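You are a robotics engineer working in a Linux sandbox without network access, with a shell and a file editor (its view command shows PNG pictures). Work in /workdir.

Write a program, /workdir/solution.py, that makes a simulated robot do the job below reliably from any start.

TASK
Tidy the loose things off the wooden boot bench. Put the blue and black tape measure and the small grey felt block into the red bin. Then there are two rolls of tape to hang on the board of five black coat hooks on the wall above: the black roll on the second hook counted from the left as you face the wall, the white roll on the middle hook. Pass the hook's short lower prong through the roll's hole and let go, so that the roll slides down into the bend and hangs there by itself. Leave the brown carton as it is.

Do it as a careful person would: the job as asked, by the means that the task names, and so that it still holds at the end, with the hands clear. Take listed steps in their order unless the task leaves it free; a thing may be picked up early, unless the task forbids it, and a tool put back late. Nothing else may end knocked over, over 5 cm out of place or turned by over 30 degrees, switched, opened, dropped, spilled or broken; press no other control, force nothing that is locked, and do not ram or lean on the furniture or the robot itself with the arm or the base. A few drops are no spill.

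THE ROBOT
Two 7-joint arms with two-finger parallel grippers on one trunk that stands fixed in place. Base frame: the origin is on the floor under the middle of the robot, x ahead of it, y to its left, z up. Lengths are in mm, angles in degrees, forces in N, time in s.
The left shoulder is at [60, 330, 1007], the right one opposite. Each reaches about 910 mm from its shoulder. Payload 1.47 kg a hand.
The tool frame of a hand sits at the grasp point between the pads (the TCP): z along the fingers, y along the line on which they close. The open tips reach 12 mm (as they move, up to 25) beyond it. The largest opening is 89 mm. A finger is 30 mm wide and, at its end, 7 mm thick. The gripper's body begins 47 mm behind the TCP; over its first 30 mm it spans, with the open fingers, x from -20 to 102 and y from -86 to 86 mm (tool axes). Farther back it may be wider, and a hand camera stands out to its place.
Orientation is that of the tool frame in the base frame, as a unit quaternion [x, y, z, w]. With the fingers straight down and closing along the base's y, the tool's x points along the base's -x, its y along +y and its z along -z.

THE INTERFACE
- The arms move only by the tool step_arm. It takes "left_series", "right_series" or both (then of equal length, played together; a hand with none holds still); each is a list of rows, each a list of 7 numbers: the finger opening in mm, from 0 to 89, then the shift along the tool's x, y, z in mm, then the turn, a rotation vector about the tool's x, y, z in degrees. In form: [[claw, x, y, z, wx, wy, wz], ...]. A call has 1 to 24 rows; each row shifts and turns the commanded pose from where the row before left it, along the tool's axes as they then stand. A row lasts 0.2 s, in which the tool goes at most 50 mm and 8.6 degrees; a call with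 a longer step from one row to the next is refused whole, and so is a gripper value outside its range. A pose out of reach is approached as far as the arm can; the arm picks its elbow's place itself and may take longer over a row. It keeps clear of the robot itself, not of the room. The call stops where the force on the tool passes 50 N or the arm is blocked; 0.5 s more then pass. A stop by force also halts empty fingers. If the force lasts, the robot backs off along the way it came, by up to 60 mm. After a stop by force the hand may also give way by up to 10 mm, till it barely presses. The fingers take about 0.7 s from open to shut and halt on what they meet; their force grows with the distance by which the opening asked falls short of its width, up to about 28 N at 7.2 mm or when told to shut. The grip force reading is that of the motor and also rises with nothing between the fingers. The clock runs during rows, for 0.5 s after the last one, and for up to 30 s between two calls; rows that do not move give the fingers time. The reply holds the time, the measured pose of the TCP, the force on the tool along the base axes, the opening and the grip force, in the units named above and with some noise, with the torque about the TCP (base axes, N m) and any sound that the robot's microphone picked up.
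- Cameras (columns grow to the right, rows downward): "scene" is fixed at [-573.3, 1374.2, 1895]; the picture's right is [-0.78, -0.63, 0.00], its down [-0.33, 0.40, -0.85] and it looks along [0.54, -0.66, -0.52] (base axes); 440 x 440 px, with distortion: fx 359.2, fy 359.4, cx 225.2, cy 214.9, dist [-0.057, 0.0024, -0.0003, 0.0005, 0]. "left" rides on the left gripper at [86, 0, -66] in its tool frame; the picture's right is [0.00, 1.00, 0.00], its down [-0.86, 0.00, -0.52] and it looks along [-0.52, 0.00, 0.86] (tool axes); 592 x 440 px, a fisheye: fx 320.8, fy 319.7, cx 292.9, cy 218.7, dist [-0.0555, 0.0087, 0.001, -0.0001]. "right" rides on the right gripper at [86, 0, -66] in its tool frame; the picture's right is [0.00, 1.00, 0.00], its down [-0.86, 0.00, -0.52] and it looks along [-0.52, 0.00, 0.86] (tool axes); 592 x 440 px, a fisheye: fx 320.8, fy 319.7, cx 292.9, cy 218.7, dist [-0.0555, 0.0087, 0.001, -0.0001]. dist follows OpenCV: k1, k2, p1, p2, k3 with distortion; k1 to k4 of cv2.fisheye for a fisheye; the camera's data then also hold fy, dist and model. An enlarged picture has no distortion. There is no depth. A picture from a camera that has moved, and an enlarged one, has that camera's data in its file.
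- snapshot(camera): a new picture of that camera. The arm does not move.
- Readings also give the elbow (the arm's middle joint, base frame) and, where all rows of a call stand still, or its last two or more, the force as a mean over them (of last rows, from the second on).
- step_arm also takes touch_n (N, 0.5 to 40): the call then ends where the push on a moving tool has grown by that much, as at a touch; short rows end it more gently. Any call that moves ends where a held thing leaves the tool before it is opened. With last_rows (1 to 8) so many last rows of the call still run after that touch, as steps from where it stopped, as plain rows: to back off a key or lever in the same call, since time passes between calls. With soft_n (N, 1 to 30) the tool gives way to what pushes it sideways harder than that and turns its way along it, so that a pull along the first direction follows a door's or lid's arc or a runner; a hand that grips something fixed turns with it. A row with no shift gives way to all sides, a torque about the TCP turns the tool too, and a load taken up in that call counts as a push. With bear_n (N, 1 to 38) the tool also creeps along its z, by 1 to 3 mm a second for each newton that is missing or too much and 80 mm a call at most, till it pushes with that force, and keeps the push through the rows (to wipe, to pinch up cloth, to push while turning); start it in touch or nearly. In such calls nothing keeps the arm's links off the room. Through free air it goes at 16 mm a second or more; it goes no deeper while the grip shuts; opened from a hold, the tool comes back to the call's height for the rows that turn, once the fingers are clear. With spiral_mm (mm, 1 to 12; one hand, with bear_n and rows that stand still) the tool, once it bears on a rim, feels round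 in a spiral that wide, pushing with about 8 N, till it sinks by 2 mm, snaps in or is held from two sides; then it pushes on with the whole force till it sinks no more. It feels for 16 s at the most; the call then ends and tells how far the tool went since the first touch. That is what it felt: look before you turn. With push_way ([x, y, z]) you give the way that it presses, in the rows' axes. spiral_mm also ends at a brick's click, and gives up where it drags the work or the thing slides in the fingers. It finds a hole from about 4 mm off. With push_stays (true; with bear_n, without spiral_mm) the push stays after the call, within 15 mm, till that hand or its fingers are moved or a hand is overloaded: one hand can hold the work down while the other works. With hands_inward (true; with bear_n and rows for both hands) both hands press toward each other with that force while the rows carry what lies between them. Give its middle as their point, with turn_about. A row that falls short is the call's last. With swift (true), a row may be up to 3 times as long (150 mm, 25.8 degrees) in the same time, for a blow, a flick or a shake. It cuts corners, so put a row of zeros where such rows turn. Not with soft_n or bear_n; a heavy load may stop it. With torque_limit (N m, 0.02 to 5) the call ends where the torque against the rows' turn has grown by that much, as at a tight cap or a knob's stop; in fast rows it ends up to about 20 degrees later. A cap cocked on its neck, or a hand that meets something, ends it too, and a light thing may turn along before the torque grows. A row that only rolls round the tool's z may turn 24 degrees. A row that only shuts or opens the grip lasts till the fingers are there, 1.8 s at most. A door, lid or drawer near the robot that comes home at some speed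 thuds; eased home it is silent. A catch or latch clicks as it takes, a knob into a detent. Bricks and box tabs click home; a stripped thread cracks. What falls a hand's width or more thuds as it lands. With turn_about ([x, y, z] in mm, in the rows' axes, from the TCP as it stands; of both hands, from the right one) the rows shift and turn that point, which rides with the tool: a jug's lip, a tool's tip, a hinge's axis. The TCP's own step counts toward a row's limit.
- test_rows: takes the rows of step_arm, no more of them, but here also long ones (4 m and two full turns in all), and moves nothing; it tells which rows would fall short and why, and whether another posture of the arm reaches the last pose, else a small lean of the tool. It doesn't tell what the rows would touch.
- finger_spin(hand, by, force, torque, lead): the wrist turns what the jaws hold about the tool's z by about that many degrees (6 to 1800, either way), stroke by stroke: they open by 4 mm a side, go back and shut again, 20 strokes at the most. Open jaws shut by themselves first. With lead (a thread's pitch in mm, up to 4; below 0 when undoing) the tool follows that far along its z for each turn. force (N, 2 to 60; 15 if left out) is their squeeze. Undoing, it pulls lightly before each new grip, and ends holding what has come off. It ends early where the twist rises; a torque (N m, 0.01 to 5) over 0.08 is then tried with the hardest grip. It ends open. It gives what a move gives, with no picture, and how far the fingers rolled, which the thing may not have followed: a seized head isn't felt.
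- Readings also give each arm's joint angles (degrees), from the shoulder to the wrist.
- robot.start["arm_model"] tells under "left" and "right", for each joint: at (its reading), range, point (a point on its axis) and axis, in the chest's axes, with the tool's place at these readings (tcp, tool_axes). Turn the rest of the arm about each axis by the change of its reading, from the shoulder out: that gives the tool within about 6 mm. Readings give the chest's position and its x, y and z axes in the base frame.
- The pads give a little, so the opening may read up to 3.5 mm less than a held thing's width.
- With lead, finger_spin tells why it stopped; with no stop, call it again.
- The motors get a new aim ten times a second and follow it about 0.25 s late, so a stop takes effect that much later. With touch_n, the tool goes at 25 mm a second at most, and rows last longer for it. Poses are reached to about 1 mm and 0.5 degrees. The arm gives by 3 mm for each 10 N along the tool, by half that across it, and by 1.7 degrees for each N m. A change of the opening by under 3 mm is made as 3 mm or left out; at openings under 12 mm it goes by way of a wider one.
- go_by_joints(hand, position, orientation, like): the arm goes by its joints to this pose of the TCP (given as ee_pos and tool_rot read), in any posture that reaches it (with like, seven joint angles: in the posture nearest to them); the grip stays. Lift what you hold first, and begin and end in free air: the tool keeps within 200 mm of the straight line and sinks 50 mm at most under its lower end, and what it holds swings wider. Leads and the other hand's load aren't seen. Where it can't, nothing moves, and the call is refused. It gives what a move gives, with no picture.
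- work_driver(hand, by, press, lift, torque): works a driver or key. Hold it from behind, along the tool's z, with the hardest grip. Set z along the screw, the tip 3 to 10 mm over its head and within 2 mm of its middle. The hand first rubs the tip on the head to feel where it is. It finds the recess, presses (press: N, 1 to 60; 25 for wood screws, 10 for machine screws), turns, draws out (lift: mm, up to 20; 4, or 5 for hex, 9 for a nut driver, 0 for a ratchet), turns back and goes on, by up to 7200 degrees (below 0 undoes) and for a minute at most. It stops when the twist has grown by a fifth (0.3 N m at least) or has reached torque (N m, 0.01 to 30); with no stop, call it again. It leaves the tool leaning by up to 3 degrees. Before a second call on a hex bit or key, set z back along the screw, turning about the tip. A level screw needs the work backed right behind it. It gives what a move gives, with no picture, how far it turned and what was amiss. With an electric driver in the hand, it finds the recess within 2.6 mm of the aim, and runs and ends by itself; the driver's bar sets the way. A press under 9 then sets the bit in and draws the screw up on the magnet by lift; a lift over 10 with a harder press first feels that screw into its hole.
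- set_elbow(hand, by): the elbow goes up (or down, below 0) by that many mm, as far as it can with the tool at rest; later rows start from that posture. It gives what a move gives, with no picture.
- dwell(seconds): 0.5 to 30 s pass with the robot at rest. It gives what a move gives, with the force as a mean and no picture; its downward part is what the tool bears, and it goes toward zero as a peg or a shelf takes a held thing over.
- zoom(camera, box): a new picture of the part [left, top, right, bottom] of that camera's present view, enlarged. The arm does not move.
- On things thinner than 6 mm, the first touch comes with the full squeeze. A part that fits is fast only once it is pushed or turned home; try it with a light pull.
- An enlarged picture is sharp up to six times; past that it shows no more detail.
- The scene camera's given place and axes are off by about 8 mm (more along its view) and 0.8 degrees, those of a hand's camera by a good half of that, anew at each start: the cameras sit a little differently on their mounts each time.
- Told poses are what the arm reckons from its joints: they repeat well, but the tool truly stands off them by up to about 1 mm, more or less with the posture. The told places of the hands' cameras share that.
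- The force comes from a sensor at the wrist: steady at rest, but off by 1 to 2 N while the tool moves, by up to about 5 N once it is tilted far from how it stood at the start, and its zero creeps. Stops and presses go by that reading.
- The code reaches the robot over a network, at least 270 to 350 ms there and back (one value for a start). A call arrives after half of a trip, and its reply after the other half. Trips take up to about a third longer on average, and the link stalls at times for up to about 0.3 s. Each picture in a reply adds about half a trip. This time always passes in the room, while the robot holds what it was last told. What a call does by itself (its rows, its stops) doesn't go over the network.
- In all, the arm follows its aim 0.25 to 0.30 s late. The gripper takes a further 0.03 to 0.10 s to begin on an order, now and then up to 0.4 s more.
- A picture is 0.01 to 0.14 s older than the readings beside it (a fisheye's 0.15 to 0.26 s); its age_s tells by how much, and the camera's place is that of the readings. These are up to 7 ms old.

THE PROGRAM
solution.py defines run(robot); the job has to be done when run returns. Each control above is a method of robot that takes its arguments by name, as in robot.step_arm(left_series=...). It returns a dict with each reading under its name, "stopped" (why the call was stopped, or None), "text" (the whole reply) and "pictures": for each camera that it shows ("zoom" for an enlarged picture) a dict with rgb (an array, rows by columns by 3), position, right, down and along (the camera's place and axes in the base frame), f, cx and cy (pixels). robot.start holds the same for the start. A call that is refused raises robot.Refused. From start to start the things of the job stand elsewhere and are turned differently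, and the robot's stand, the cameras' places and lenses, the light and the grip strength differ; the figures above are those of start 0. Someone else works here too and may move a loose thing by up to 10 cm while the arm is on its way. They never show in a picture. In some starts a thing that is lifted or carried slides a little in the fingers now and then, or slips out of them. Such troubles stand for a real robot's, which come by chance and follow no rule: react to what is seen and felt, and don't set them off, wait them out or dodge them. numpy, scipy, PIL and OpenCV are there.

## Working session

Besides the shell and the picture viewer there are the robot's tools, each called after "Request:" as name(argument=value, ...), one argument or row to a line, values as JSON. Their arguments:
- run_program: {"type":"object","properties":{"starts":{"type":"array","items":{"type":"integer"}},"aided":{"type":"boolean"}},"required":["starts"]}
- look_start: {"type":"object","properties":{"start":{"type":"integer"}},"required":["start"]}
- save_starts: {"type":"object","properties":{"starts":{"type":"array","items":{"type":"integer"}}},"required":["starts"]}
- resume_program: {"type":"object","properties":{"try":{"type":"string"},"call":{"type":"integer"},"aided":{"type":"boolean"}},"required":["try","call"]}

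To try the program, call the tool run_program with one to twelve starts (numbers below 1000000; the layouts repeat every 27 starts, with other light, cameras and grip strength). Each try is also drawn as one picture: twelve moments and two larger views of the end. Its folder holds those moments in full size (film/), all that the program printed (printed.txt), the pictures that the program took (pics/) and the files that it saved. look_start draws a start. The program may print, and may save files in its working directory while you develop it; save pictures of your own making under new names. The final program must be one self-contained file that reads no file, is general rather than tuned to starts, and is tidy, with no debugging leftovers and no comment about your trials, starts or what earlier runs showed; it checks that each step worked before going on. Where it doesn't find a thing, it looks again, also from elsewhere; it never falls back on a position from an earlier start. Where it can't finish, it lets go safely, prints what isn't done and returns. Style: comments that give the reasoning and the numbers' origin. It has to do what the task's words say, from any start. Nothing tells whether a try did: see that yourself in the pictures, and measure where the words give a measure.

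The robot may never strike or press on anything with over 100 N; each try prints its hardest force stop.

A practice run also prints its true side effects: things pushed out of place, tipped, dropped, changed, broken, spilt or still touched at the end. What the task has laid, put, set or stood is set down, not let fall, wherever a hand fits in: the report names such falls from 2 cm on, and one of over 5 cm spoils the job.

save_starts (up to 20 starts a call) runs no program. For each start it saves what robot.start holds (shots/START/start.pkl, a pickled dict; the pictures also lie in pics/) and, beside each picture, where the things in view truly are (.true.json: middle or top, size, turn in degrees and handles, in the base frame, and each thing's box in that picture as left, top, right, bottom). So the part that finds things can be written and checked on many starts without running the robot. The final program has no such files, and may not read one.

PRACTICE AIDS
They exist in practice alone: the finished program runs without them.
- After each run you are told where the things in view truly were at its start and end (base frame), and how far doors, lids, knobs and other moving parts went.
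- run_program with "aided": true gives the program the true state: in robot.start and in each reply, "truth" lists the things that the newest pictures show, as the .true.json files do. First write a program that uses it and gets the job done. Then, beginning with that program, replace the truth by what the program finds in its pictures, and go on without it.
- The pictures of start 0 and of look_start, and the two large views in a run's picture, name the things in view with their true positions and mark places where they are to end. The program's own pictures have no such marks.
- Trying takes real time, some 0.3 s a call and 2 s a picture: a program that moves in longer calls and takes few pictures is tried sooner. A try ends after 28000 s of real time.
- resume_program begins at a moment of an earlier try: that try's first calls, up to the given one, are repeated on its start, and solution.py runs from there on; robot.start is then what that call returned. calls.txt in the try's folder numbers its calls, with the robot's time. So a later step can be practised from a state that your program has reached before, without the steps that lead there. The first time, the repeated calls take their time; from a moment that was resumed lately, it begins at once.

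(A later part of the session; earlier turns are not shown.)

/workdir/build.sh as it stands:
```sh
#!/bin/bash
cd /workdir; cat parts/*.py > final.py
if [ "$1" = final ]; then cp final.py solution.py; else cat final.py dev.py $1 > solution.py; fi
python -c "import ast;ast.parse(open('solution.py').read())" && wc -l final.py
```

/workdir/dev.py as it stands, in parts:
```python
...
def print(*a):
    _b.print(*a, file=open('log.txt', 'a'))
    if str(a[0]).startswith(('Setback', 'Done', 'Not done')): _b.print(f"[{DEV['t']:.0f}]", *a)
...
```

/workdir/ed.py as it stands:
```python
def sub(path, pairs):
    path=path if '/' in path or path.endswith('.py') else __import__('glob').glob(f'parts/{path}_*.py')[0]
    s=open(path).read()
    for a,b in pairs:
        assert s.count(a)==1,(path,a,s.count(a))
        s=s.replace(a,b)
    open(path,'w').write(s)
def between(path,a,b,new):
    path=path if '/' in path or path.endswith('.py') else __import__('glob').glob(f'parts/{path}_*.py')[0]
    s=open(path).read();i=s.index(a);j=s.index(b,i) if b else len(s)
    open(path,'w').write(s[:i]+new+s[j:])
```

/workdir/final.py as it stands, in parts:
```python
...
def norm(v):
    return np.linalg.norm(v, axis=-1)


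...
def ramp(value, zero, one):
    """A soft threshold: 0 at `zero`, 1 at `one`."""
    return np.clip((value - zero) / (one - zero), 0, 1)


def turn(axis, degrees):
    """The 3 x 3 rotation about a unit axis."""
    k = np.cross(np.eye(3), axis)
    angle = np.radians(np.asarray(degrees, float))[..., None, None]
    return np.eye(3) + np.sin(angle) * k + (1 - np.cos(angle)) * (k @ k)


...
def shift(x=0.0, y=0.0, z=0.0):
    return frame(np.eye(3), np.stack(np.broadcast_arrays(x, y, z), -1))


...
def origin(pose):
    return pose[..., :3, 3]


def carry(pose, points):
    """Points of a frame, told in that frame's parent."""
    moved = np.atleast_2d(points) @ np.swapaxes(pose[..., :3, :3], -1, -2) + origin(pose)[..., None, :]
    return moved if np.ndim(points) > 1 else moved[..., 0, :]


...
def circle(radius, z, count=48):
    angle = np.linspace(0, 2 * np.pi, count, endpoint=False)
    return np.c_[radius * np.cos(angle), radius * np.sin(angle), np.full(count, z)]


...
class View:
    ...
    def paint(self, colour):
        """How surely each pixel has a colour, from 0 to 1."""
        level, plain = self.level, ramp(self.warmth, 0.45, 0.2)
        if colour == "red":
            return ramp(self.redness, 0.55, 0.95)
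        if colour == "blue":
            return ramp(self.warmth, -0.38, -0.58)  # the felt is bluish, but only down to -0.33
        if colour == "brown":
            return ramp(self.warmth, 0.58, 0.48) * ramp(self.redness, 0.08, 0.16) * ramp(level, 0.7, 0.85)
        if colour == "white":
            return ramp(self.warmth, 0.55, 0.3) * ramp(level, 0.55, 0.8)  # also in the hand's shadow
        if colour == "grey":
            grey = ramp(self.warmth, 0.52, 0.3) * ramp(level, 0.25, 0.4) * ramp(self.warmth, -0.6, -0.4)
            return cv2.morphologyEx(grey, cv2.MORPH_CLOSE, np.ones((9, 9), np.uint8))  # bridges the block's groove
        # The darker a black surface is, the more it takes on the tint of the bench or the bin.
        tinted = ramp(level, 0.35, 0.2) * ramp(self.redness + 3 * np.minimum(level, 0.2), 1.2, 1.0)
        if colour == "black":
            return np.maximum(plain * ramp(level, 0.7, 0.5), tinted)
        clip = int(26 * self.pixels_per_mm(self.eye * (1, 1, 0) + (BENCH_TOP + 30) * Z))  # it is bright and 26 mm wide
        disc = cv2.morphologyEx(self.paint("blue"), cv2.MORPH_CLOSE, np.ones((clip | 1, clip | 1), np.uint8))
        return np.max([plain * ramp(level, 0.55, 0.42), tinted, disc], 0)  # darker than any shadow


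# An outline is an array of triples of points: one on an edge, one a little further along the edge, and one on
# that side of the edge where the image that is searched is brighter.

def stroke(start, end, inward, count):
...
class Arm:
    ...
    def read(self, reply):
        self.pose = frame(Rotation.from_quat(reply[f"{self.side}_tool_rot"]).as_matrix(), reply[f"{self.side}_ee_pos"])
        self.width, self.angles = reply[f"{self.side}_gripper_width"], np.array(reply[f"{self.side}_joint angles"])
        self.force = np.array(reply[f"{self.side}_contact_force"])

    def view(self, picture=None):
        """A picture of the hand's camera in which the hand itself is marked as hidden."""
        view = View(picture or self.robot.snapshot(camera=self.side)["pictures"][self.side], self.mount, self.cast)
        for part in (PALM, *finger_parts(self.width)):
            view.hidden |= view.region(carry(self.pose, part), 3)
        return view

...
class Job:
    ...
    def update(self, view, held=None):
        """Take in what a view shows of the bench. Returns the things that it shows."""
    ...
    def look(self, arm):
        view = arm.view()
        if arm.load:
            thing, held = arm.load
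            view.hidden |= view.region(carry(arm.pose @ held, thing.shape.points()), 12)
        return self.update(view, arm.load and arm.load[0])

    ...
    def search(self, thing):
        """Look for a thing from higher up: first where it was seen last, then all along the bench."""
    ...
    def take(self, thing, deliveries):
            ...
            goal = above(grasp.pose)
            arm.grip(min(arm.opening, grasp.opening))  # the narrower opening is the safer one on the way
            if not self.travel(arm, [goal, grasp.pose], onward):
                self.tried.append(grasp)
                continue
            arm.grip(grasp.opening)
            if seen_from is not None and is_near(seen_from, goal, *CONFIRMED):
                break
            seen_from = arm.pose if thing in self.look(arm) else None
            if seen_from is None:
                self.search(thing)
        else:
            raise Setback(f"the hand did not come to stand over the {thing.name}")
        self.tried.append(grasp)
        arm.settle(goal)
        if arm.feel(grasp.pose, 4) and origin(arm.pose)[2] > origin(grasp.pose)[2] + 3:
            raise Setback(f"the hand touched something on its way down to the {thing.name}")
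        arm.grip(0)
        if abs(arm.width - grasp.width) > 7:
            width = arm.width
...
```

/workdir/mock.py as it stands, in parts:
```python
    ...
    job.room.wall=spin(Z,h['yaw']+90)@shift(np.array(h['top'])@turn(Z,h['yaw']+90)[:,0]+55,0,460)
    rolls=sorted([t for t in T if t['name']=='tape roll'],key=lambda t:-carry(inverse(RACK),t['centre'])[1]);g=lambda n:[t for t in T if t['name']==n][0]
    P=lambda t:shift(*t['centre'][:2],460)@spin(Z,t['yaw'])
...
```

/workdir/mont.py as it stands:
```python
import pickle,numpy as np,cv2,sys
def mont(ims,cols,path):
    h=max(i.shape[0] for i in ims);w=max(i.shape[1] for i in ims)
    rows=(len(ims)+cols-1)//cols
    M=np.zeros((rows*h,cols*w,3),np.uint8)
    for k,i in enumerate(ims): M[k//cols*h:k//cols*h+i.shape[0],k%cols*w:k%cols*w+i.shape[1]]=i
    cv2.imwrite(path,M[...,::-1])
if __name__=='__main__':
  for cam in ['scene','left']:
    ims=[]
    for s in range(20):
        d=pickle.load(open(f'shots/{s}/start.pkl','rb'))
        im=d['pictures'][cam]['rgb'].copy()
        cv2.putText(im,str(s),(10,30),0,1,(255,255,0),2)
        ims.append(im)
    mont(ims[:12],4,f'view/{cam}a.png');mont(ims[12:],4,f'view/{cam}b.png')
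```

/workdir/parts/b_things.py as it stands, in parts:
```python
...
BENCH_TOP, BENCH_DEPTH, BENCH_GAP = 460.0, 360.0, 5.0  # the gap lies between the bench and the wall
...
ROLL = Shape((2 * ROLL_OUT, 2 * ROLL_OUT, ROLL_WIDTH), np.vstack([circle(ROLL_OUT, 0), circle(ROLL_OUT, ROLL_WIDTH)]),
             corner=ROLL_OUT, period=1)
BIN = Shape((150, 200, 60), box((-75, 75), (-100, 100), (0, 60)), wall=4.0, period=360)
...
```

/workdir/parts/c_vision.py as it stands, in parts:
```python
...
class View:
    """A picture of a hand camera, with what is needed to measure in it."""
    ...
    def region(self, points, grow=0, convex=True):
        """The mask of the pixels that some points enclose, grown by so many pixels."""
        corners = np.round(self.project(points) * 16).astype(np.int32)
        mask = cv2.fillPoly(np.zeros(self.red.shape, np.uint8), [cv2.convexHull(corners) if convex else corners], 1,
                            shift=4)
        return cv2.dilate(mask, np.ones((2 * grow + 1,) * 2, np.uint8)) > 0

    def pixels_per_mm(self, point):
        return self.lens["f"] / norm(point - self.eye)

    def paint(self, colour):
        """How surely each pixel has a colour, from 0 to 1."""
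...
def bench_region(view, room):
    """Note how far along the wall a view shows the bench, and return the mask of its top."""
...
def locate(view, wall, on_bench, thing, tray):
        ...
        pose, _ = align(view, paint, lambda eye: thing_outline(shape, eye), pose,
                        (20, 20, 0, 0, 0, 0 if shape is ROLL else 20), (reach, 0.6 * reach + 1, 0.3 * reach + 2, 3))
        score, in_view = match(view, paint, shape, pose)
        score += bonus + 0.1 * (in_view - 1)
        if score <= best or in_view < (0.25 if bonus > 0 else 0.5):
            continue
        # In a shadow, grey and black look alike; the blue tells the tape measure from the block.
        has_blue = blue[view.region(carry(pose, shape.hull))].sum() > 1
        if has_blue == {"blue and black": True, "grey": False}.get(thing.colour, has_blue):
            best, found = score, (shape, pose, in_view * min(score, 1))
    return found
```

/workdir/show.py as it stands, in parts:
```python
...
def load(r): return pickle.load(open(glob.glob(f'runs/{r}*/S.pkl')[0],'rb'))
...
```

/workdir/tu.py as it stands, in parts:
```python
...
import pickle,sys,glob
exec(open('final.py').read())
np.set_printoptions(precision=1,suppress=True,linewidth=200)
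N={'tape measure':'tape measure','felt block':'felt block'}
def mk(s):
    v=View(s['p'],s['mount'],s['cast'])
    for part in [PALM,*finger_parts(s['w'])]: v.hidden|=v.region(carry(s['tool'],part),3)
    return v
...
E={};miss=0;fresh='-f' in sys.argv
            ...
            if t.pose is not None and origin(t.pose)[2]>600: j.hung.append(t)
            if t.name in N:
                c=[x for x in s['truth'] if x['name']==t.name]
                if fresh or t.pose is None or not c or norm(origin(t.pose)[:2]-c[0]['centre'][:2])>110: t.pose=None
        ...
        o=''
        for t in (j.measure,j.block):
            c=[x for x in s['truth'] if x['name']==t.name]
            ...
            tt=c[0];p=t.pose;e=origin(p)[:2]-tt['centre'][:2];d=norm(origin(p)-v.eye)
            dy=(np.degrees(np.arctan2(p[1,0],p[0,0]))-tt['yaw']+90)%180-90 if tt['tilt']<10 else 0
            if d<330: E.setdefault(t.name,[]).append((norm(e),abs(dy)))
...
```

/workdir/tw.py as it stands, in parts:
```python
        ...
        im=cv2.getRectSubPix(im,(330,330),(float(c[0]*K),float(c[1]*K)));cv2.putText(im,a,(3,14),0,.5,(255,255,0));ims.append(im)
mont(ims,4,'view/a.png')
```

```bash
cd /workdir && cut -c1-200 runs/025_start16/log.txt | head -70; grep -h "track off\|DRIVE\|STOPPED\|SOUND\|refused" runs/025_*/log.txt | cut -c1-200
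```

```text
[0s c0] look#1 wall 648.8 0.1 
[0s c0] look#1 wall 650.0 0.0 
[0s c0] plan tape measure right at [609.7 -92.6 503.5] lean 20 yaw 179 open 54 cost 15 held [11.5 -0.  42.1] tests 0 cpu 2
[12s c5] travel right True [610. -93. 618.] calls 4 [  36.   56.  -12.  106.   -6.    1. -142.] margin 45 links 60@15 hand 1 slack 33 cpu 0.7
[12s c6] look#2 wall 653.1 0.0  red bin:[-0.6 -4.3]/-0 tape measure:[ 3.  -1.2]/-0
[21s c10] feel False off [0.7 0.1 0.6] F [ 0.  -0.2  0. ]
[25s c12] taken, width 32.0 [  36.   56.  -13.  106.   -3.    1. -145.]
[25s c13] in hand: slid [ 2.9  0.2 -1.1] tilt 0
[25s c13] look#3 wall 653.3 -0.0  red bin:[-0.6 -4.3]/-0
[31s c16] travel right True [ 531. -367.  622.] calls 3 [   5.   47.  -14.  134.  -25.  -22. -152.] margin 58 links 117@12 hand 52 slack 22 cpu 0.1
[31s c17] in hand: slid [4.7 0.3 1.8] tilt 2
[31s c17] look#4 wall 653.3 -0.0  red bin:[ 1.7 -0.3]/-1
[40s c21] feel True off [-0.4 -0.2 16.5] F [-0.3 -0.2 -2.3]
[43s c24] look#5 wall 653.3 -0.0  red bin:[ 1.3 -0.2]/-1 tape measure:[ 0.5 -1. ]/0
[43s c24] plan felt block right at [490.6 219.5 491.7] lean 30 yaw 3 open 72 cost 28 held [-3.  -0.  34.8] tests 0 cpu 8
[58s c28] travel right True [491. 219. 607.] calls 4 [ 81.  79. -34.  74.  15.  20.  60.] margin 71 links 213@15 hand 89 slack 39 cpu 0.3
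[59s c30] look#6 wall 653.0 -0.1  black roll:[1.5 1.8]/0 white roll:[0.5 2.8]/0 felt block:[0.6 1.5]/-0
[69s c33] feel False off [-0.4  0.5 -0.2] F [ 0.  -0.2  0.2]
[73s c35] taken, width 50.0 [ 80.  80. -34.  72.  14.  22.  62.]
[73s c36] in hand: slid [ 1.  -0.2 -0.6] tilt 0
[73s c36] look#7 wall 653.2 -0.1  black roll:[1.5 1.8]/0 white roll:[0.6 3.9]/0
[81s c39] travel right True [ 528. -290.  611.] calls 3 [ 42.  63. -37. 135. -24. -42.  58.] margin 79 links 173@15 hand 41 slack 46 cpu 0.3
[81s c40] in hand: slid [-0.1 -0.1 -0.5] tilt 0
[81s c40] look#8 wall 655.3 -0.1  red bin:[ 1.3 -0.2]/-1 tape measure:[ 0.5 -1. ]/0
[90s c44] feel True off [ 0.4  0.3 11.7] F [-0.3 -0.3  0.6]
[94s c47] look#9 wall 654.7 -0.1  red bin:[ 1.3 -0.2]/-1 tape measure:[ 0.5 -1. ]/0 felt block:[-1.7  4.1]/2
[104s c51] travel right True [ 327. -330. 1230.] calls 4 [  94.   50. -147.   97.   30.  125.  135.] margin 64 links 179@14 hand 169 slack 28 cpu 0.8
[114s c55] travel left True [ 325.  373. 1380.] calls 8 [ 40. -75.  -2. 158.  58. -41. -71.] margin 61 links 369@15 hand 208 slack 23 cpu 1.3
[114s c56] rack [ 98.  98.  95. 100.  98.] moved [-2.6  0.5  5.4] err [ 0.3 -0.4 -2.5]
[114s c56] plan black roll left at [539.1 544.8 492.8] lean 30 yaw 0 open 50.0 cost 0 held [-14.2  43.   29.7] tests 0 cpu 16
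[130s c62] travel left True [539. 545. 608.] calls 5 [ 108.  -76. -126.  118.   50.  -35. -111.] margin 85 links 154@13 hand 46 slack 40 cpu 1.1
[130s c63] look#11 wall 651.1 -0.0  white roll:[-1.5 -1.6]/0
[130s c63] SEARCH black roll
[135s c66] travel left True [421. 502. 720.] calls 3 [  81.  -64. -107.  152.   55.  -44. -110.] margin 77 links 271@13 hand 160 slack 29 cpu 0.1
[136s c68] look#12 wall 651.2 0.0  black roll:[-1.8 -1.1]/0 white roll:[-1.2 -1.2]/0
[144s c72] travel left True [536. 542. 608.] calls 3 [ 109.  -73. -128.  120.   46.  -33. -105.] margin 86 links 160@13 hand 45 slack 43 cpu 0.4
[144s c73] look#13 wall 652.7 0.1  white roll:[-1.3 -1.5]/0
[144s c73] SEARCH black roll
[150s c76] travel left True [422. 499. 720.] calls 3 [  84.  -57. -109.  153.   52.  -39. -102.] margin 75 links 277@13 hand 159 slack 28 cpu 0.1
[151s c78] look#14 wall 651.6 0.1  black roll:[-2.  -0.9]/0 white roll:[-1.3 -1.4]/0
[158s c81] travel left True [535. 542. 608.] calls 2 [ 108.  -75. -127.  120.   47.  -35. -106.] margin 85 links 159@13 hand 45 slack 41 cpu 0.4
[158s c82] look#15 wall 653.1 0.1  white roll:[-1.3 -1.6]/0
[158s c82] SEARCH black roll
[164s c85] travel left True [422. 499. 720.] calls 3 [  82.  -64. -107.  153.   53.  -45. -107.] margin 76 links 275@13 hand 162 slack 28 cpu 0.1
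[165s c87] look#16 wall 651.8 0.2  black roll:[-1.8 -1.1]/0 white roll:[-1.2 -1.4]/0
[172s c91] travel left True [536. 542. 608.] calls 3 [ 109.  -73. -128.  120.   47.  -33. -105.] margin 86 links 159@13 hand 44 slack 43 cpu 0.4
[172s c92] look#17 wall 653.0 0.2  white roll:[-1.4 -1.4]/0
[172s c92] SEARCH black roll
[176s c94] travel left True [422. 499. 720.] calls 2 [  84.  -57. -110.  153.   51.  -39. -101.] margin 74 links 279@13 hand 159 slack 28 cpu 0.1
[177s c96] look#18 wall 651.8 0.2  black roll:[-1.9 -1.2]/0 white roll:[-1.3 -1.5]/0
[184s c100] travel left True [536. 542. 608.] calls 3 [ 109.  -72. -129.  120.   46.  -32. -103.] margin 87 links 162@13 hand 44 slack 44 cpu 0.4
[184s c101] look#19 wall 653.2 0.2  white roll:[-1.2 -1.3]/0
[184s c101] SEARCH black roll
[189s c104] travel left True [422. 499. 720.] calls 3 [  84.  -57. -110.  154.   50.  -39. -100.] margin 73 links 280@15 hand 159 slack 27 cpu 0.1
[190s c106] look#20 wall 652.0 0.2  black roll:[-1.7 -0.9]/0 white roll:[-1.1 -1.4]/0
[198s c110] travel left True [536. 542. 608.] calls 3 [ 110.  -71. -131.  121.   43.  -31.  -99.] margin 88 links 165@15 hand 45 slack 44 cpu 0.4
[198s c111] look#21 wall 653.3 0.2  white roll:[-1.4 -1.7]/0
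[198s c111] SEARCH black roll
[202s c114] travel left True [422. 499. 720.] calls 3 [  86.  -53. -112.  154.   48.  -37.  -96.] margin 71 links 280@15 hand 159 slack 27 cpu 0.1
[204s c116] look#22 wall 651.9 0.2  black roll:[-2.  -0.9]/0 white roll:[-1.4 -1.4]/0
[211s c120] travel left True [535. 542. 608.] calls 3 [ 112.  -69. -133.  122.   40.  -30.  -95.] margin 89 links 165@15 hand 45 slack 42 cpu 0.4
[211s c121] look#23 wall 652.9 0.2  white roll:[-1.6 -1.9]/0
[211s c121] SEARCH black roll
[214s c123] travel left True [422. 499. 720.] calls 2 [  88.  -49. -115.  156.   42.  -35.  -88.] margin 68 links 279@15 hand 159 slack 26 cpu 0.1
[216s c125] look#24 wall 652.2 0.2  black roll:[-1.7 -0.8]/0 white roll:[-0.9 -1.4]/0
Setback: the hand did not come to stand over the black roll.
[216s c125] SEARCH black roll
[218s c127] look#25 wall 652.0 0.2  black roll:[-1.9 -0.7]/0 white roll:[-1.1 -1.3]/0
[224s c130] travel left True [535. 542. 608.] calls 2 [ 113.  -68. -134.  122.   38.  -29.  -92.] margin 89 links 164@15 hand 43 slack 41 cpu 0.4
[224s c131] look#26 wall 653.5 0.2  white roll:[-1.3 -1.7]/0
   STOPPED step_arm stopped in row 9 (right hand): the held thing left the tool; the commanded pose is now the measured one
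   SOUND heard: thud
[87s c32] DRIVE cut short left calls 2 [  95.  -28.  -48.  103.  -51.   87. -124.] goal [  38.   69.  -46.  121.  -61.  -47. -115.]
   STOPPED step_arm stopped in row 5 (right hand): the held thing left the tool; the commanded pose is now the measured one
   SOUND heard: thud
[176s c71] DRIVE cut short right calls 2 [ 72.  31. -38. 155.  59.   4. -79.] goal [ 70.  50. -60. 138. 125.  32. -90.]
```

View /workdir/runs/025_start22/film.png

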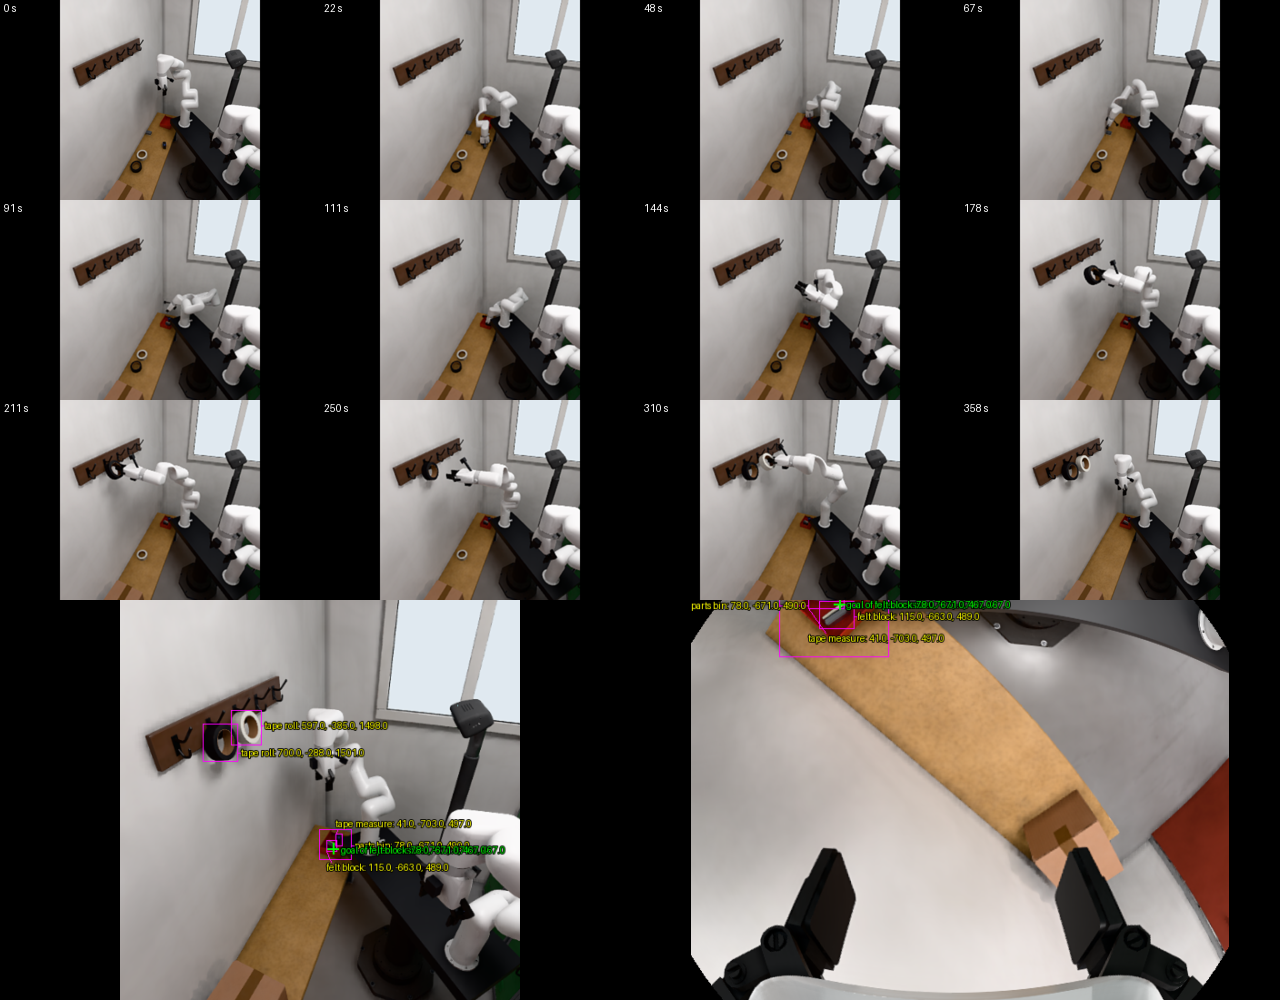

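```bash
cd /workdir && grep -h "hangs\|thread" runs/025_*/log.txt | cut -c1-260; cat > t.py <<'E'
import sys
src=open('tu.py').read();exec(src[:src.index('E={}')])
from mont import mont
s=pickle.load(open('runs/025_start16/S.pkl','rb'))[11]
j=Job(R);j.room.wall=s['wall']
for t in j.room.things:
    t.pose=s['known'][t.name];t.shape=t.shapes[0];print(t.name,None if t.pose is None else origin(t.pose))
v=mk(s);hid={};_l=locate;_m=match
def locate(view,w,ob,th,tr):
    hid[th]=view.hidden.copy();r=_l(view,w,ob,th,tr);print(th.name,r and (origin(r[1]),r[2]));return r
def match(v,p,sh,po):
    r=_m(v,p,sh,po)
    if sh is ROLL: print('  ',origin(po),np.array(r)*100)
    return r
seen=j.update(v);t=j.black
rgb=(np.clip(v.lens['rgb']/255.,0,1)**0.6*255).astype(np.uint8);pa=np.repeat((v.paint(t.colour)*255).astype(np.uint8)[...,None],3,2);pa[hid[t]]=(pa[hid[t]]*.5+(0,0,110)).astype(np.uint8)
mont([rgb,pa],2,'view/a.png')
for p in [(230,100),(200,150),(300,60),(330,120)]: print(p,v.level[p[::-1]].round(2),v.warmth[p[::-1]].round(2))
E
python t.py
```

```text
[207s c114] thread True [-29. -37. -34. 100.  22.  29. -40.] 18 8/0.1:[0.8,-0.1,2.2]
[216s c120] hangs black roll True sup 1.0 [ 0.3 -1.2  3.2  0.1  0.2  0. ]
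[330s c190] thread True [  7. -50. -23. 109. -64.  39.  39.] 22 -24/-0.9:[0.5,0.1,1.6] -23/0.0:[0.5,0.4,0.3] -18/1.2:[3.3,1.1,0.5] -17/1.2:[2.1,0.6,-1.1] 0/2.7:[0.1,0.7,-0.2] 9/1.9:[0.3,0.7,0.9]
[338s c196] hangs white roll True sup 0.98 [-1.2 -1.3  4.2 -3.5  2.6  0. ]
[799s c545] thread True [-30. -24.  24.  97.  30.  22. -18.] 19 -19/-0.1:[-0.7,0.2,0.0] -16/-0.1:[-0.4,0.7,0.0] -14/0.7:[-0.4,0.6,0.2] -6/0.2:[-0.6,-0.1,-0.4] 9/0.5:[0.6,-0.6,3.1]
[807s c551] hangs white roll True sup 0.99 [-1.3  0.4  1.4 -0.1  1.7 -0. ]
[237s c133] thread True [ 60.   9. -44.  70. -88.  62.  79.] 21 -16/-0.2:[0.8,-0.4,-0.2] -8/0.2:[1.2,-0.3,0.6] -9/0.9:[0.7,-0.2,-0.2] -1/0.7:[0.9,-0.1,0.1] 2/0.3:[1.7,-0.4,-0.0] 11/2.2:[0.8,-0.0,1.3]
[246s c139] hangs black roll True sup 1.0 [ 4.9  2.1  1.6  1.  -2.6 -0. ]
[336s c197] thread True [ 119.   29. -136.   90.  -38.   40.   52.] 19 -28/0.0:[1.0,-0.1,0.1] -26/0.6:[0.7,0.4,0.0] 9/0.9:[1.1,0.2,1.1]
[347s c203] hangs white roll True sup 0.97 [-0.6  0.3  1.6  0.   2.2 -0. ]
[297s c146] thread True [ 56.  -0. -67.  75.  25.  24. -25.] 18 -31/-0.4:[0.3,0.5,0.5] -28/0.5:[0.1,0.6,-0.5] 8/0.8:[0.4,0.7,1.8]
[306s c152] hangs black roll True sup 1.0 [-0.4 -1.   4.  -0.   0.9 -0. ]
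[399s c212] thread True [  90.   28. -102.   77.   45.   20.  -15.] 18 8/0.8:[-0.1,-0.3,2.2]
[408s c218] hangs white roll True sup 0.97 [-0.7  0.6  1.   0.   0.8  0. ]
red bin [ 540.3 -315.2  460. ]
carton None
black roll [541.5 501.8 460. ]
white roll [540.6 363.9 460. ]
tape measure [ 532.5 -363.   464. ]
felt block [ 541.3 -286.9  464. ]
red bin None
carton None
   [539.1 499.4 460. ] [41.1 76.1]
   [539.1 499.4 460. ] [40.9 76.2]
   [609.3 442.8 460. ] [ 14.4 100. ]
   [478.8 570.9 460. ] [17.3 67.1]
   [492.9 419.2 460. ] [18.8 61.9]
black roll None
   [538.5 358.4 460. ] [ 95. 100.]
   [538.5 358.4 460. ] [ 94.9 100. ]
   [464.5 417.7 460. ] [28.3 43.5]
   [631.  380.7 460. ] [ 12.2 100. ]
white roll (array([538.5, 358.4, 460. ]), np.float32(0.9795288))
tape measure None
felt block None
(230, 100) 1.48 -0.02
(200, 150) 0.98 0.63
(300, 60) 1.21 -0.04
(330, 120) 0.96 -0.02
```

View /workdir/view/a.png

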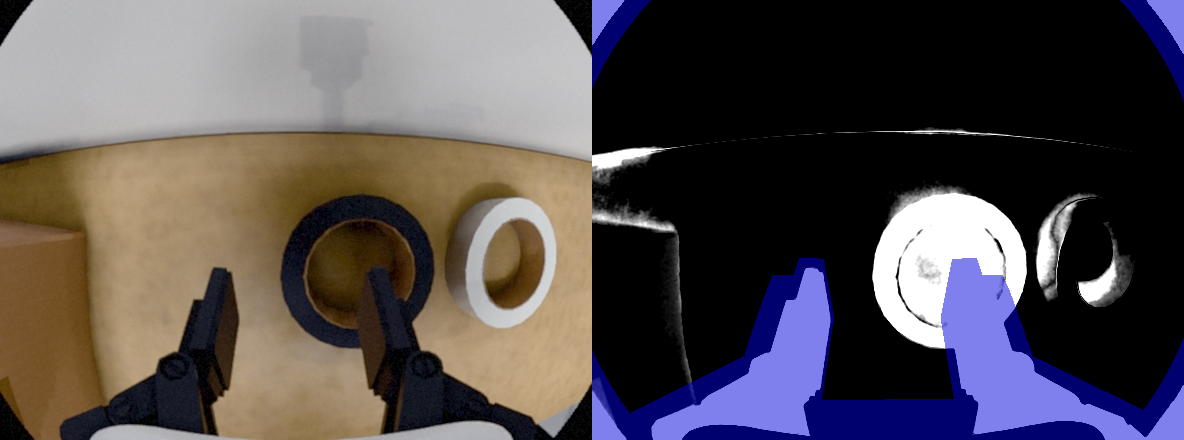

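```bash
cd /workdir && cat > t.py <<'E'
import sys
src=open('tu.py').read();exec(src[:src.index('E={}')])
np.set_printoptions(precision=2,suppress=True,linewidth=200)
for f in sorted(glob.glob('runs/025*/S.pkl')+glob.glob('runs/01[5679]*/S.pkl')):
    S=pickle.load(open(f,'rb'));last=[];n=0
    for k,s in enumerate(S):
        if s['wall'] is None or origin(s['tool'])[2]>900 or s['load'] or not s['truth'] or s['known']['black roll'] is None: continue
        kn=origin(s['known']['black roll'])
        c=[x for x in s['truth'] if x['name']=='tape roll' and norm(x['centre']-kn)<40 and x['centre'][2]<500]
        if not c or norm(kn[:2]-origin(s['tool'])[:2])>200 or any(np.allclose(s['tool'],l,atol=20) for l in last) or n>1: continue
        last.append(s['tool']);n+=1
        v=mk(s);P=shift(*c[0]['centre'][:2],460);er=lambda m:(cv2.erode(m.astype(np.uint8),np.ones((5,5)))>0)&~v.hidden
        top=v.region(carry(P,circle(56,40)));hole=v.region(carry(P,circle(39,40)));al=v.region(carry(P,ROLL.hull));fl=v.region(carry(P,circle(38,0)))
        o=f"{f.split('/')[1]} {k:2d}"
        for nm,m in (('top',er(top&~hole)),('side',er(al&~top)),('floor',er(hole&fl))):
            o+=f" | {nm} "+(f"L{np.percentile(v.level[m],[10,90])} W{np.percentile(v.warmth[m],[10,90])} R{np.median(v.redness[m]):.2f}" if m.sum()>15 else '-')
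        print(o,'lit',round(float((v.green/v.level).mean())))
E
python t.py
```

```text
/workdir/t.py:17: RuntimeWarning: invalid value encountered in divide
  print(o,'lit',round(float((v.green/v.level).mean())))
Traceback (most recent call last):
  File "/workdir/t.py", line 17, in <module>
    print(o,'lit',round(float((v.green/v.level).mean())))
                  ~~~~~^^^^^^^^^^^^^^^^^^^^^^^^^^^^^^^^^
ValueError: cannot convert float NaN to integer
```

```bash
cd /workdir && sed -i "s/round(float((v.green\/v.level).mean()))/round(float(v.green.mean()\/v.level.mean()))/" t.py && python t.py
```

```text
016_start0 17 | top L[0.04 0.23] W[-0.02  0.22] R0.10 | side - | floor L[0.27 0.67] W[0.7  1.32] R0.28 lit 107
016_start11 11 | top L[0.04 0.22] W[0.15 0.54] R0.25 | side - | floor L[0.21 0.55] W[0.96 1.42] R0.31 lit 100
016_start12 15 | top L[0.05 0.29] W[-0.32 -0.04] R-0.03 | side - | floor L[0.25 0.67] W[0.59 1.19] R0.27 lit 115
016_start12 19 | top L[0.21 0.48] W[-0.17 -0.05] R-0.03 | side - | floor L[0.68 1.12] W[0.33 0.44] R0.16 lit 138
016_start16 36 | top L[0.03 0.27] W[-0.4 -0.1] R-0.06 | side - | floor L[0.26 0.71] W[0.49 1.1 ] R0.23 lit 122
016_start22 65 | top L[0.08 0.22] W[-0.02  0.31] R0.07 | side - | floor L[0.23 0.45] W[0.96 1.46] R0.32 lit 133
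016_start3 16 | top L[0.03 0.24] W[-0.06  0.32] R0.11 | side - | floor L[0.33 0.77] W[0.72 1.29] R0.26 lit 86
019_start12 17 | top L[0.02 0.27] W[-0.36 -0.05] R-0.05 | side - | floor L[0.21 0.74] W[0.65 1.08] R0.30 lit 83
019_start16  8 | top L[0.01 0.31] W[-0.46 -0.12] R-0.07 | side - | floor L[0.17 0.74] W[0.55 1.02] R0.27 lit 102
019_start22  8 | top L[0.11 0.17] W[-0.03  0.25] R0.06 | side - | floor L[0.32 0.53] W[0.91 1.21] R0.29 lit 125
019_start22 22 | top L[0.05 0.17] W[-0.03  0.4 ] R0.11 | side - | floor L[0.2  0.37] W[1.3  1.53] R0.35 lit 110
025_start15 11 | top L[0.08 0.24] W[-0.03  0.37] R0.10 | side - | floor L[0.21 0.48] W[0.9  1.51] R0.32 lit 136
025_start16 11 | top L[0.01 0.07] W[-0.43 -0.06] R-0.04 | side - | floor L[0.04 0.21] W[0.67 1.24] R0.38 lit 95
025_start16 116 | top L[0.09 0.15] W[-0.46 -0.1 ] R-0.07 | side L[0.   0.02] W[0.01 0.28] R0.11 | floor L[0.12 0.57] W[0.8 1.2] R0.29 lit 98
025_start22 13 | top L[0.05 0.14] W[0.02 0.45] R0.12 | side - | floor L[0.2  0.31] W[1.42 1.56] R0.35 lit 130
025_start24  6 | top L[0.1  0.18] W[-0.12  0.05] R0.05 | side L[0.01 0.05] W[0.17 0.55] R0.20 | floor L[0.53 0.63] W[0.86 1.18] R0.28 lit 92
025_start24 14 | top L[0.04 0.2 ] W[-0.12  0.09] R0.02 | side - | floor L[0.26 0.59] W[0.81 1.37] R0.27 lit 103
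```

```bash
cd /workdir && python - <<'E'
from ed import *
sub('c',[("""        # The darker a black surface is, the more it takes on the tint of the bench or the bin.
        tinted = ramp(level, 0.35, 0.2) * ramp(self.redness + 3 * np.minimum(level, 0.2), 1.2, 1.0)
""","""        # The darker a black surface is, the more it takes on the tint of the bench or the bin. These two, when
        # they lie in as deep a shadow, are yellower and redder still.
        tinted = (ramp(level, 0.35, 0.2) * ramp(self.warmth - self.redness, 0.65, 0.4)
                  * ramp(self.redness + 3 * np.minimum(level, 0.2), 1.2, 1.0))
""")])
s=open('tu.py').read()
s=s.replace("N={'tape measure':'tape measure','felt block':'felt block'}","N={'tape measure':'tape measure','felt block':'felt block','black roll':'tape roll','white roll':'tape roll'}\ndef TR(s,t):\n    c=[x for x in s['truth'] if x['name']==N[t.name] and x['centre'][2]<600]\n    if 'roll' in t.name: k=s['known'][t.name];k=t.pose if k is None else k;c=[] if k is None else sorted([x for x in c if norm(x['centre']-origin(k))<105],key=lambda x:norm(x['centre']-origin(k)))\n    return c")
s=s.replace("c=[x for x in s['truth'] if x['name']==t.name]","c=TR(s,t)").replace("if t.name in N:","if t.name in N and 'roll' not in t.name:").replace("for t in (j.measure,j.block):","for t in (j.measure,j.block,j.black,j.white):").replace("if tt['tilt']<10 else 0","if tt['tilt']<10 and t.shape is not ROLL else 0")
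open('tu.py','w').write(s)
E
cp final.py old/final6.py; sed 's#final.py#old/final6.py#' tu.py > tu0.py; ./build.sh; export OMP_NUM_THREADS=1; A="014_start0 014_start2 015 016 017 019 025_start2 025_start15"; (python tu0.py $A > m0.txt 2>&1 & python tu.py $A > m1.txt 2>&1; wait); cat m0.txt | cut -c1-220; echo NEW; cat m1.txt; python tv.py 0 14 | tail -6 & python tu.py 025_start16 | tail -12; wait
```

```text
1632 final.py
014_start0 4  white roll [-9.  16.2] 0 d786/3430 tilt0
014_start0 7  tape measure [4.5 9.4] 21 d276/651 tilt1 felt block [ -2.2 -14.7] -2 d234/400 tilt0
014_start2 4  felt block [-8.1 18.4] -80 d374/2479 tilt0
014_start2 7  black roll [ -4.6 -20.4] 0 d847/7061 tilt0 white roll [ 3.3 20.5] 0 d752/8263 tilt0
016_start0 5  white roll [-10.1  18.1] 0 d788/4178 tilt0
016_start0 10  felt block [-6.5 15.6] 0 d575/1786 tilt90
016_start0 15  felt block [  9.9 -13.4] 0 d251/649 tilt90
016_start11 5  white roll [ 4.2 22.1] 0 d777/3485 tilt0
016_start11 11  white roll [ 0.9 -4. ] 0 d312/338 tilt0
016_start12 15  white roll [ 3.3 -2.7] 0 d318/348 tilt0
016_start16 2  tape measure [ 0.7 -8.4] -18 d220/613 tilt1
016_start22 20  tape measure [ 0.9 -2.5] -6 d240/348 tilt1
016_start22 63  felt block [-9.3 -8.8] 6 d228/437 tilt0
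016_start3 5  tape measure [0.9 4.8] -2 d234/417 tilt1
016_start3 14  felt block [-5.6  6.9] -1 d218/311 tilt0
019_start12 15  felt block [-0.8 -1.4] 0 d231/249 tilt180
019_start22 3  MISSED tape measure d351 tilt90
019_start22 7  tape measure [-20.9 -11.6] 0 d644/1947 tilt90
019_start22 22  tape measure [12.2 12.4] 0 d351/608 tilt90
025_start22 9  felt block [0.6 9.6] 0 d244/427 tilt90
025_start24 5  tape measure [ 5.1 -1.9] 1 d235/397 tilt1
025_start15 5  tape measure [-5.2  4.9] 1 d246/484 tilt1
tape measure 56 [2.  0.7] [10.4 20.6]
felt block 99 [1.6 0.5] [16.6  6.5]
black roll 16 [1.6 0. ] [2.5 0. ]
white roll 105 [1.8 0. ] [4.3 0. ]
NEW
014_start0 2  tape measure [2.5 3.5] -0 d245/568 tilt1
014_start0 4  white roll [-9.  16.2] 0 d786/3430 tilt0
014_start0 7  tape measure [4.5 9.4] 21 d276/660 tilt1 felt block [ -2.2 -14.7] -2 d234/400 tilt0
014_start2 2  tape measure [ 4.5 -0.1] -1 d251/365 tilt1
014_start2 4  felt block [-8.1 18.4] -80 d374/2479 tilt0
014_start2 7  black roll [ -4.6 -20.1] 0 d847/6881 tilt0 white roll [ 3.3 20.5] 0 d752/8150 tilt0
016_start0 2  tape measure [3.1 3.6] -0 d245/566 tilt1
016_start0 5  white roll [-10.1  18.1] 0 d788/4178 tilt0
016_start0 10  felt block [-6.5 15.6] 0 d575/1786 tilt90
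016_start0 15  felt block [  9.9 -13.4] 0 d251/649 tilt90
016_start11 5  white roll [ 4.2 22.1] 0 d777/3529 tilt0
016_start11 11  white roll [ 0.9 -4. ] 0 d312/338 tilt0
016_start12 5  tape measure [ 2. -4.] 3 d253/414 tilt1
016_start12 15  white roll [ 3.3 -2.7] 0 d318/348 tilt0
016_start16 2  tape measure [ 6.7 -4.5] -16 d224/489 tilt1
016_start22 9  tape measure [-0.4  6.6] 13 d224/499 tilt1
016_start22 20  tape measure [ 0.9 -2.5] -6 d240/348 tilt1
016_start22 63  felt block [-9.3 -8.8] 6 d228/437 tilt0
016_start3 5  tape measure [0.9 4.8] -2 d234/417 tilt1
016_start3 14  felt block [-5.6  6.9] -1 d218/311 tilt0
019_start12 15  felt block [-0.8 -1.4] 0 d231/249 tilt180
019_start16 2  tape measure [ 4.8 -0.7] 0 d218/485 tilt1
019_start22 3  MISSED tape measure d351 tilt90
019_start22 9  tape measure [-11.6   3.4] 0 d241/422 tilt90
019_start22 12  tape measure [-2.1  4.6] 0 d228/410 tilt90
019_start22 14  tape measure [-2.   3.9] 0 d229/447 tilt90
025_start22 9  felt block [0.6 9.6] 0 d244/427 tilt90
025_start24 2  tape measure [4.3 0.2] 1 d235/405 tilt1
025_start24 5  tape measure [ 5.1 -1.9] 1 d235/397 tilt1
025_start15 5  tape measure [-5.2  4.9] 1 d246/484 tilt1
tape measure 56 [2.5 1. ] [12.  20.7]
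felt block 99 [1.6 0.5] [16.6  6.5]
black roll 16 [1.5 0. ] [2.4 0. ]
white roll 105 [1.8 0. ] [4.3 0. ]
025_start16 2  tape measure [ 5.6 -0.8] -0 d218/475 tilt1
025_start16 9  felt block [-1.7  4.1] 2 d246/310 tilt0
tape measure 3 [2.9 0.2] [5.7 0.3]
felt block 2 [3. 1.] [4.4 2. ]
white roll 52 [2. 0.] [2.9 0. ]
black roll 51 [1.6 0. ] [1.9 0. ]
wall [ 2.28 -0.  ] [3.22 0.12]
bin 28 [ 1.55 -1.41  0.06] [4.41 1.53 0.78]
black 26 [-1.66 -1.5   0.  ] [4.05 2.28 0.  ]
white 28 [0.94 1.14 0.  ] [4.55 3.34 0.  ]
tm 28 [-0.46 -0.69  0.69] [5.   3.74 6.1 ]
block 27 [-0.93 -0.16 -0.52] [4.4  2.2  1.89]
```

```bash
cd /workdir && cat > t.py <<'E'
import sys
src=open('tu.py').read();exec(src[:src.index('E={}')])
V=[]
for f in sorted(glob.glob('runs/0[12]*/S.pkl')):
    S=pickle.load(open(f,'rb'));last=[]
    for k,s in enumerate(S):
        if not isinstance(s,dict) or 'known' not in s or s['wall'] is None or s['load'] or not s['truth']: continue
        c=[x for x in s['truth'] if x['name']=='tape measure']
        if not c or norm(c[0]['centre']-origin(s['tool']))>190 or c[0]['centre'][2] in (497,480) or any(np.allclose(s['tool'],l,atol=6) for l in last): continue
        last.append(s['tool']);V.append((f.split('/')[1][:3]+'_'+f.split('start')[1][:-6]+':'+str(k),s,c[0]))
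pickle.dump(V,open('tmviews.pkl','wb'));print(len(V))
E
python t.py; cat > t2.py <<'E'
import sys
src=open('tu.py').read();exec(src[:src.index('E={}')])
V=pickle.load(open('tmviews.pkl','rb'))
def mkp(y0,y1,l0=.55,l1=.42):
    def paint(self,colour):
        if colour!='blue and black': return _p(self,colour)
        level, plain = self.level, ramp(self.warmth, 0.45, 0.2)
        tinted = (ramp(level, 0.35, 0.2) * ramp(self.warmth - self.redness, y0,y1)* ramp(self.redness + 3 * np.minimum(level, 0.2), 1.2, 1.0))
        clip = int(26 * self.pixels_per_mm(self.eye * (1, 1, 0) + (BENCH_TOP + 30) * Z))
        disc = cv2.morphologyEx(self.paint("blue"), cv2.MORPH_CLOSE, np.ones((clip | 1, clip | 1), np.uint8))
        return np.max([plain * ramp(level, l0,l1), tinted, disc], 0)
    return paint
_p=View.paint
for P in eval(sys.argv[1]):
    View.paint=mkp(*P);E=[];o=''
    for nm,s,tt in V:
        j=Job(R);j.room.wall=s['wall'];v=mk(s);t=j.measure;j.bin.pose=s['known']['red bin'];j.bin.shape=BIN
        f=locate(v,s['wall'],bench_region(v,j.room),t,j.bin)
        if not f: o+=f' {nm}MISS';continue
        p=f[1];e=origin(p)[:2]-tt['centre'][:2];dy=(np.degrees(np.arctan2(p[1,0],p[0,0]))-tt['yaw']+90)%180-90 if tt['tilt']<10 else 0
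        el=e@turn(Z,tt['yaw'])[:2,:2];E.append((abs(el[0]),abs(el[1]),abs(dy),f[2]*10))
        if norm(e)>4.5 or abs(dy)>6: o+=f' {nm}{el}/{dy:.0f}'
    print(P,np.mean(E,0).round(2).tolist(),o,flush=True)
E
export OMP_NUM_THREADS=1; python t2.py "[(9,8),(.9,.65),(1.1,.8)]" & python t2.py "[(1.3,1.0),(9,8,.65,.45),(1.1,.8,.65,.45)]"; wait
```

```text
28
(1.3, 1.0) [1.48, 1.04, 1.12, 7.73]  016_16:2[0.  8.4]/-18
(9, 8) [1.41, 1.05, 1.43, 7.73]  016_16:2[-1.   8.4]/-18 025_16:2[-0.2 -2. ]/7
(0.9, 0.65) [1.76, 1.08, 0.91, 7.76]  016_16:2[-3.1  6. ]/-14
(9, 8, 0.65, 0.45) [1.3, 1.14, 1.73, 7.65]  016_16:2[-0.5  8.3]/-18 019_16:2[-0.2 -2.5]/8 025_16:2[-0.2 -2. ]/8
(1.1, 0.8) [1.56, 1.08, 1.1, 7.74]  016_16:2[-1.8  7.9]/-18
(1.1, 0.8, 0.65, 0.45) [1.48, 0.9, 1.09, 7.66]  016_16:2[-5.3 -0.3]/-2 019_16:2[ 0.1 -2.4]/7 025_16:2[ 0.2 -2. ]/8
```

```bash
cd /workdir && python - <<'E'
from ed import *
between('c','        # The darker a black surface is','\n\n# An outline is','''        # The darker a black surface is, the more it takes on the tint of the bench or the bin. These two, when
        # they lie in as deep a shadow, are redder or yellower still.
        tinted = ramp(level, 0.35, 0.2) * ramp(self.redness + 3 * np.minimum(level, 0.2), 1.2, 1.0)
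        yellowness = self.warmth - self.redness
        if colour == "black":
            return np.maximum(plain * ramp(level, 0.7, 0.5), tinted * ramp(yellowness, 0.65, 0.4))
        # What is left is the tape measure: a glossy black case, and blue discs of which one has a 26 mm clip on it.
        case = np.maximum(plain * ramp(level, 0.55, 0.42), tinted * ramp(yellowness, 1.1, 0.8))
        clip = int(26 * self.pixels_per_mm(self.eye * (1, 1, 0) + (BENCH_TOP + 30) * Z)) | 1
        return np.maximum(case, cv2.morphologyEx(self.paint("blue"), cv2.MORPH_CLOSE, np.ones((clip, clip), np.uint8)))
''')
sub('i',[('''            seen_from = arm.pose if thing in self.look(arm) else None
            if seen_from is None:
                self.search(thing)
''','''            seen_from, expected = arm.pose, origin(thing.pose)
            if thing not in self.look(arm):
                self.search(thing)
                if norm(origin(thing.pose) - expected) > 8:  # else it has stayed, and only the hand's shadow hid it
                    seen_from = None
''')])
E
./build.sh; sed -n '/def paint/,/^# An outline/p' final.py
```

```text
1635 final.py
    def paint(self, colour):
        """How surely each pixel has a colour, from 0 to 1."""
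        level, plain = self.level, ramp(self.warmth, 0.45, 0.2)
        if colour == "red":
            return ramp(self.redness, 0.55, 0.95)
        if colour == "blue":
            return ramp(self.warmth, -0.38, -0.58)  # the felt is bluish, but only down to -0.33
        if colour == "brown":
            return ramp(self.warmth, 0.58, 0.48) * ramp(self.redness, 0.08, 0.16) * ramp(level, 0.7, 0.85)
        if colour == "white":
            return ramp(self.warmth, 0.55, 0.3) * ramp(level, 0.55, 0.8)  # also in the hand's shadow
        if colour == "grey":
            grey = ramp(self.warmth, 0.52, 0.3) * ramp(level, 0.25, 0.4) * ramp(self.warmth, -0.6, -0.4)
            return cv2.morphologyEx(grey, cv2.MORPH_CLOSE, np.ones((9, 9), np.uint8))  # bridges the block's groove
        # The darker a black surface is, the more it takes on the tint of the bench or the bin. These two, when
        # they lie in as deep a shadow, are redder or yellower still.
        tinted = ramp(level, 0.35, 0.2) * ramp(self.redness + 3 * np.minimum(level, 0.2), 1.2, 1.0)
        yellowness = self.warmth - self.redness
        if colour == "black":
            return np.maximum(plain * ramp(level, 0.7, 0.5), tinted * ramp(yellowness, 0.65, 0.4))
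        # What is left is the tape measure: a glossy black case, and blue discs of which one has a 26 mm clip on it.
        case = np.maximum(plain * ramp(level, 0.55, 0.42), tinted * ramp(yellowness, 1.1, 0.8))
        clip = int(26 * self.pixels_per_mm(self.eye * (1, 1, 0) + (BENCH_TOP + 30) * Z)) | 1
        return np.maximum(case, cv2.morphologyEx(self.paint("blue"), cv2.MORPH_CLOSE, np.ones((clip, clip), np.uint8)))


# An outline is an array of triples of points: one on an edge, one a little further along the edge, and one on
```

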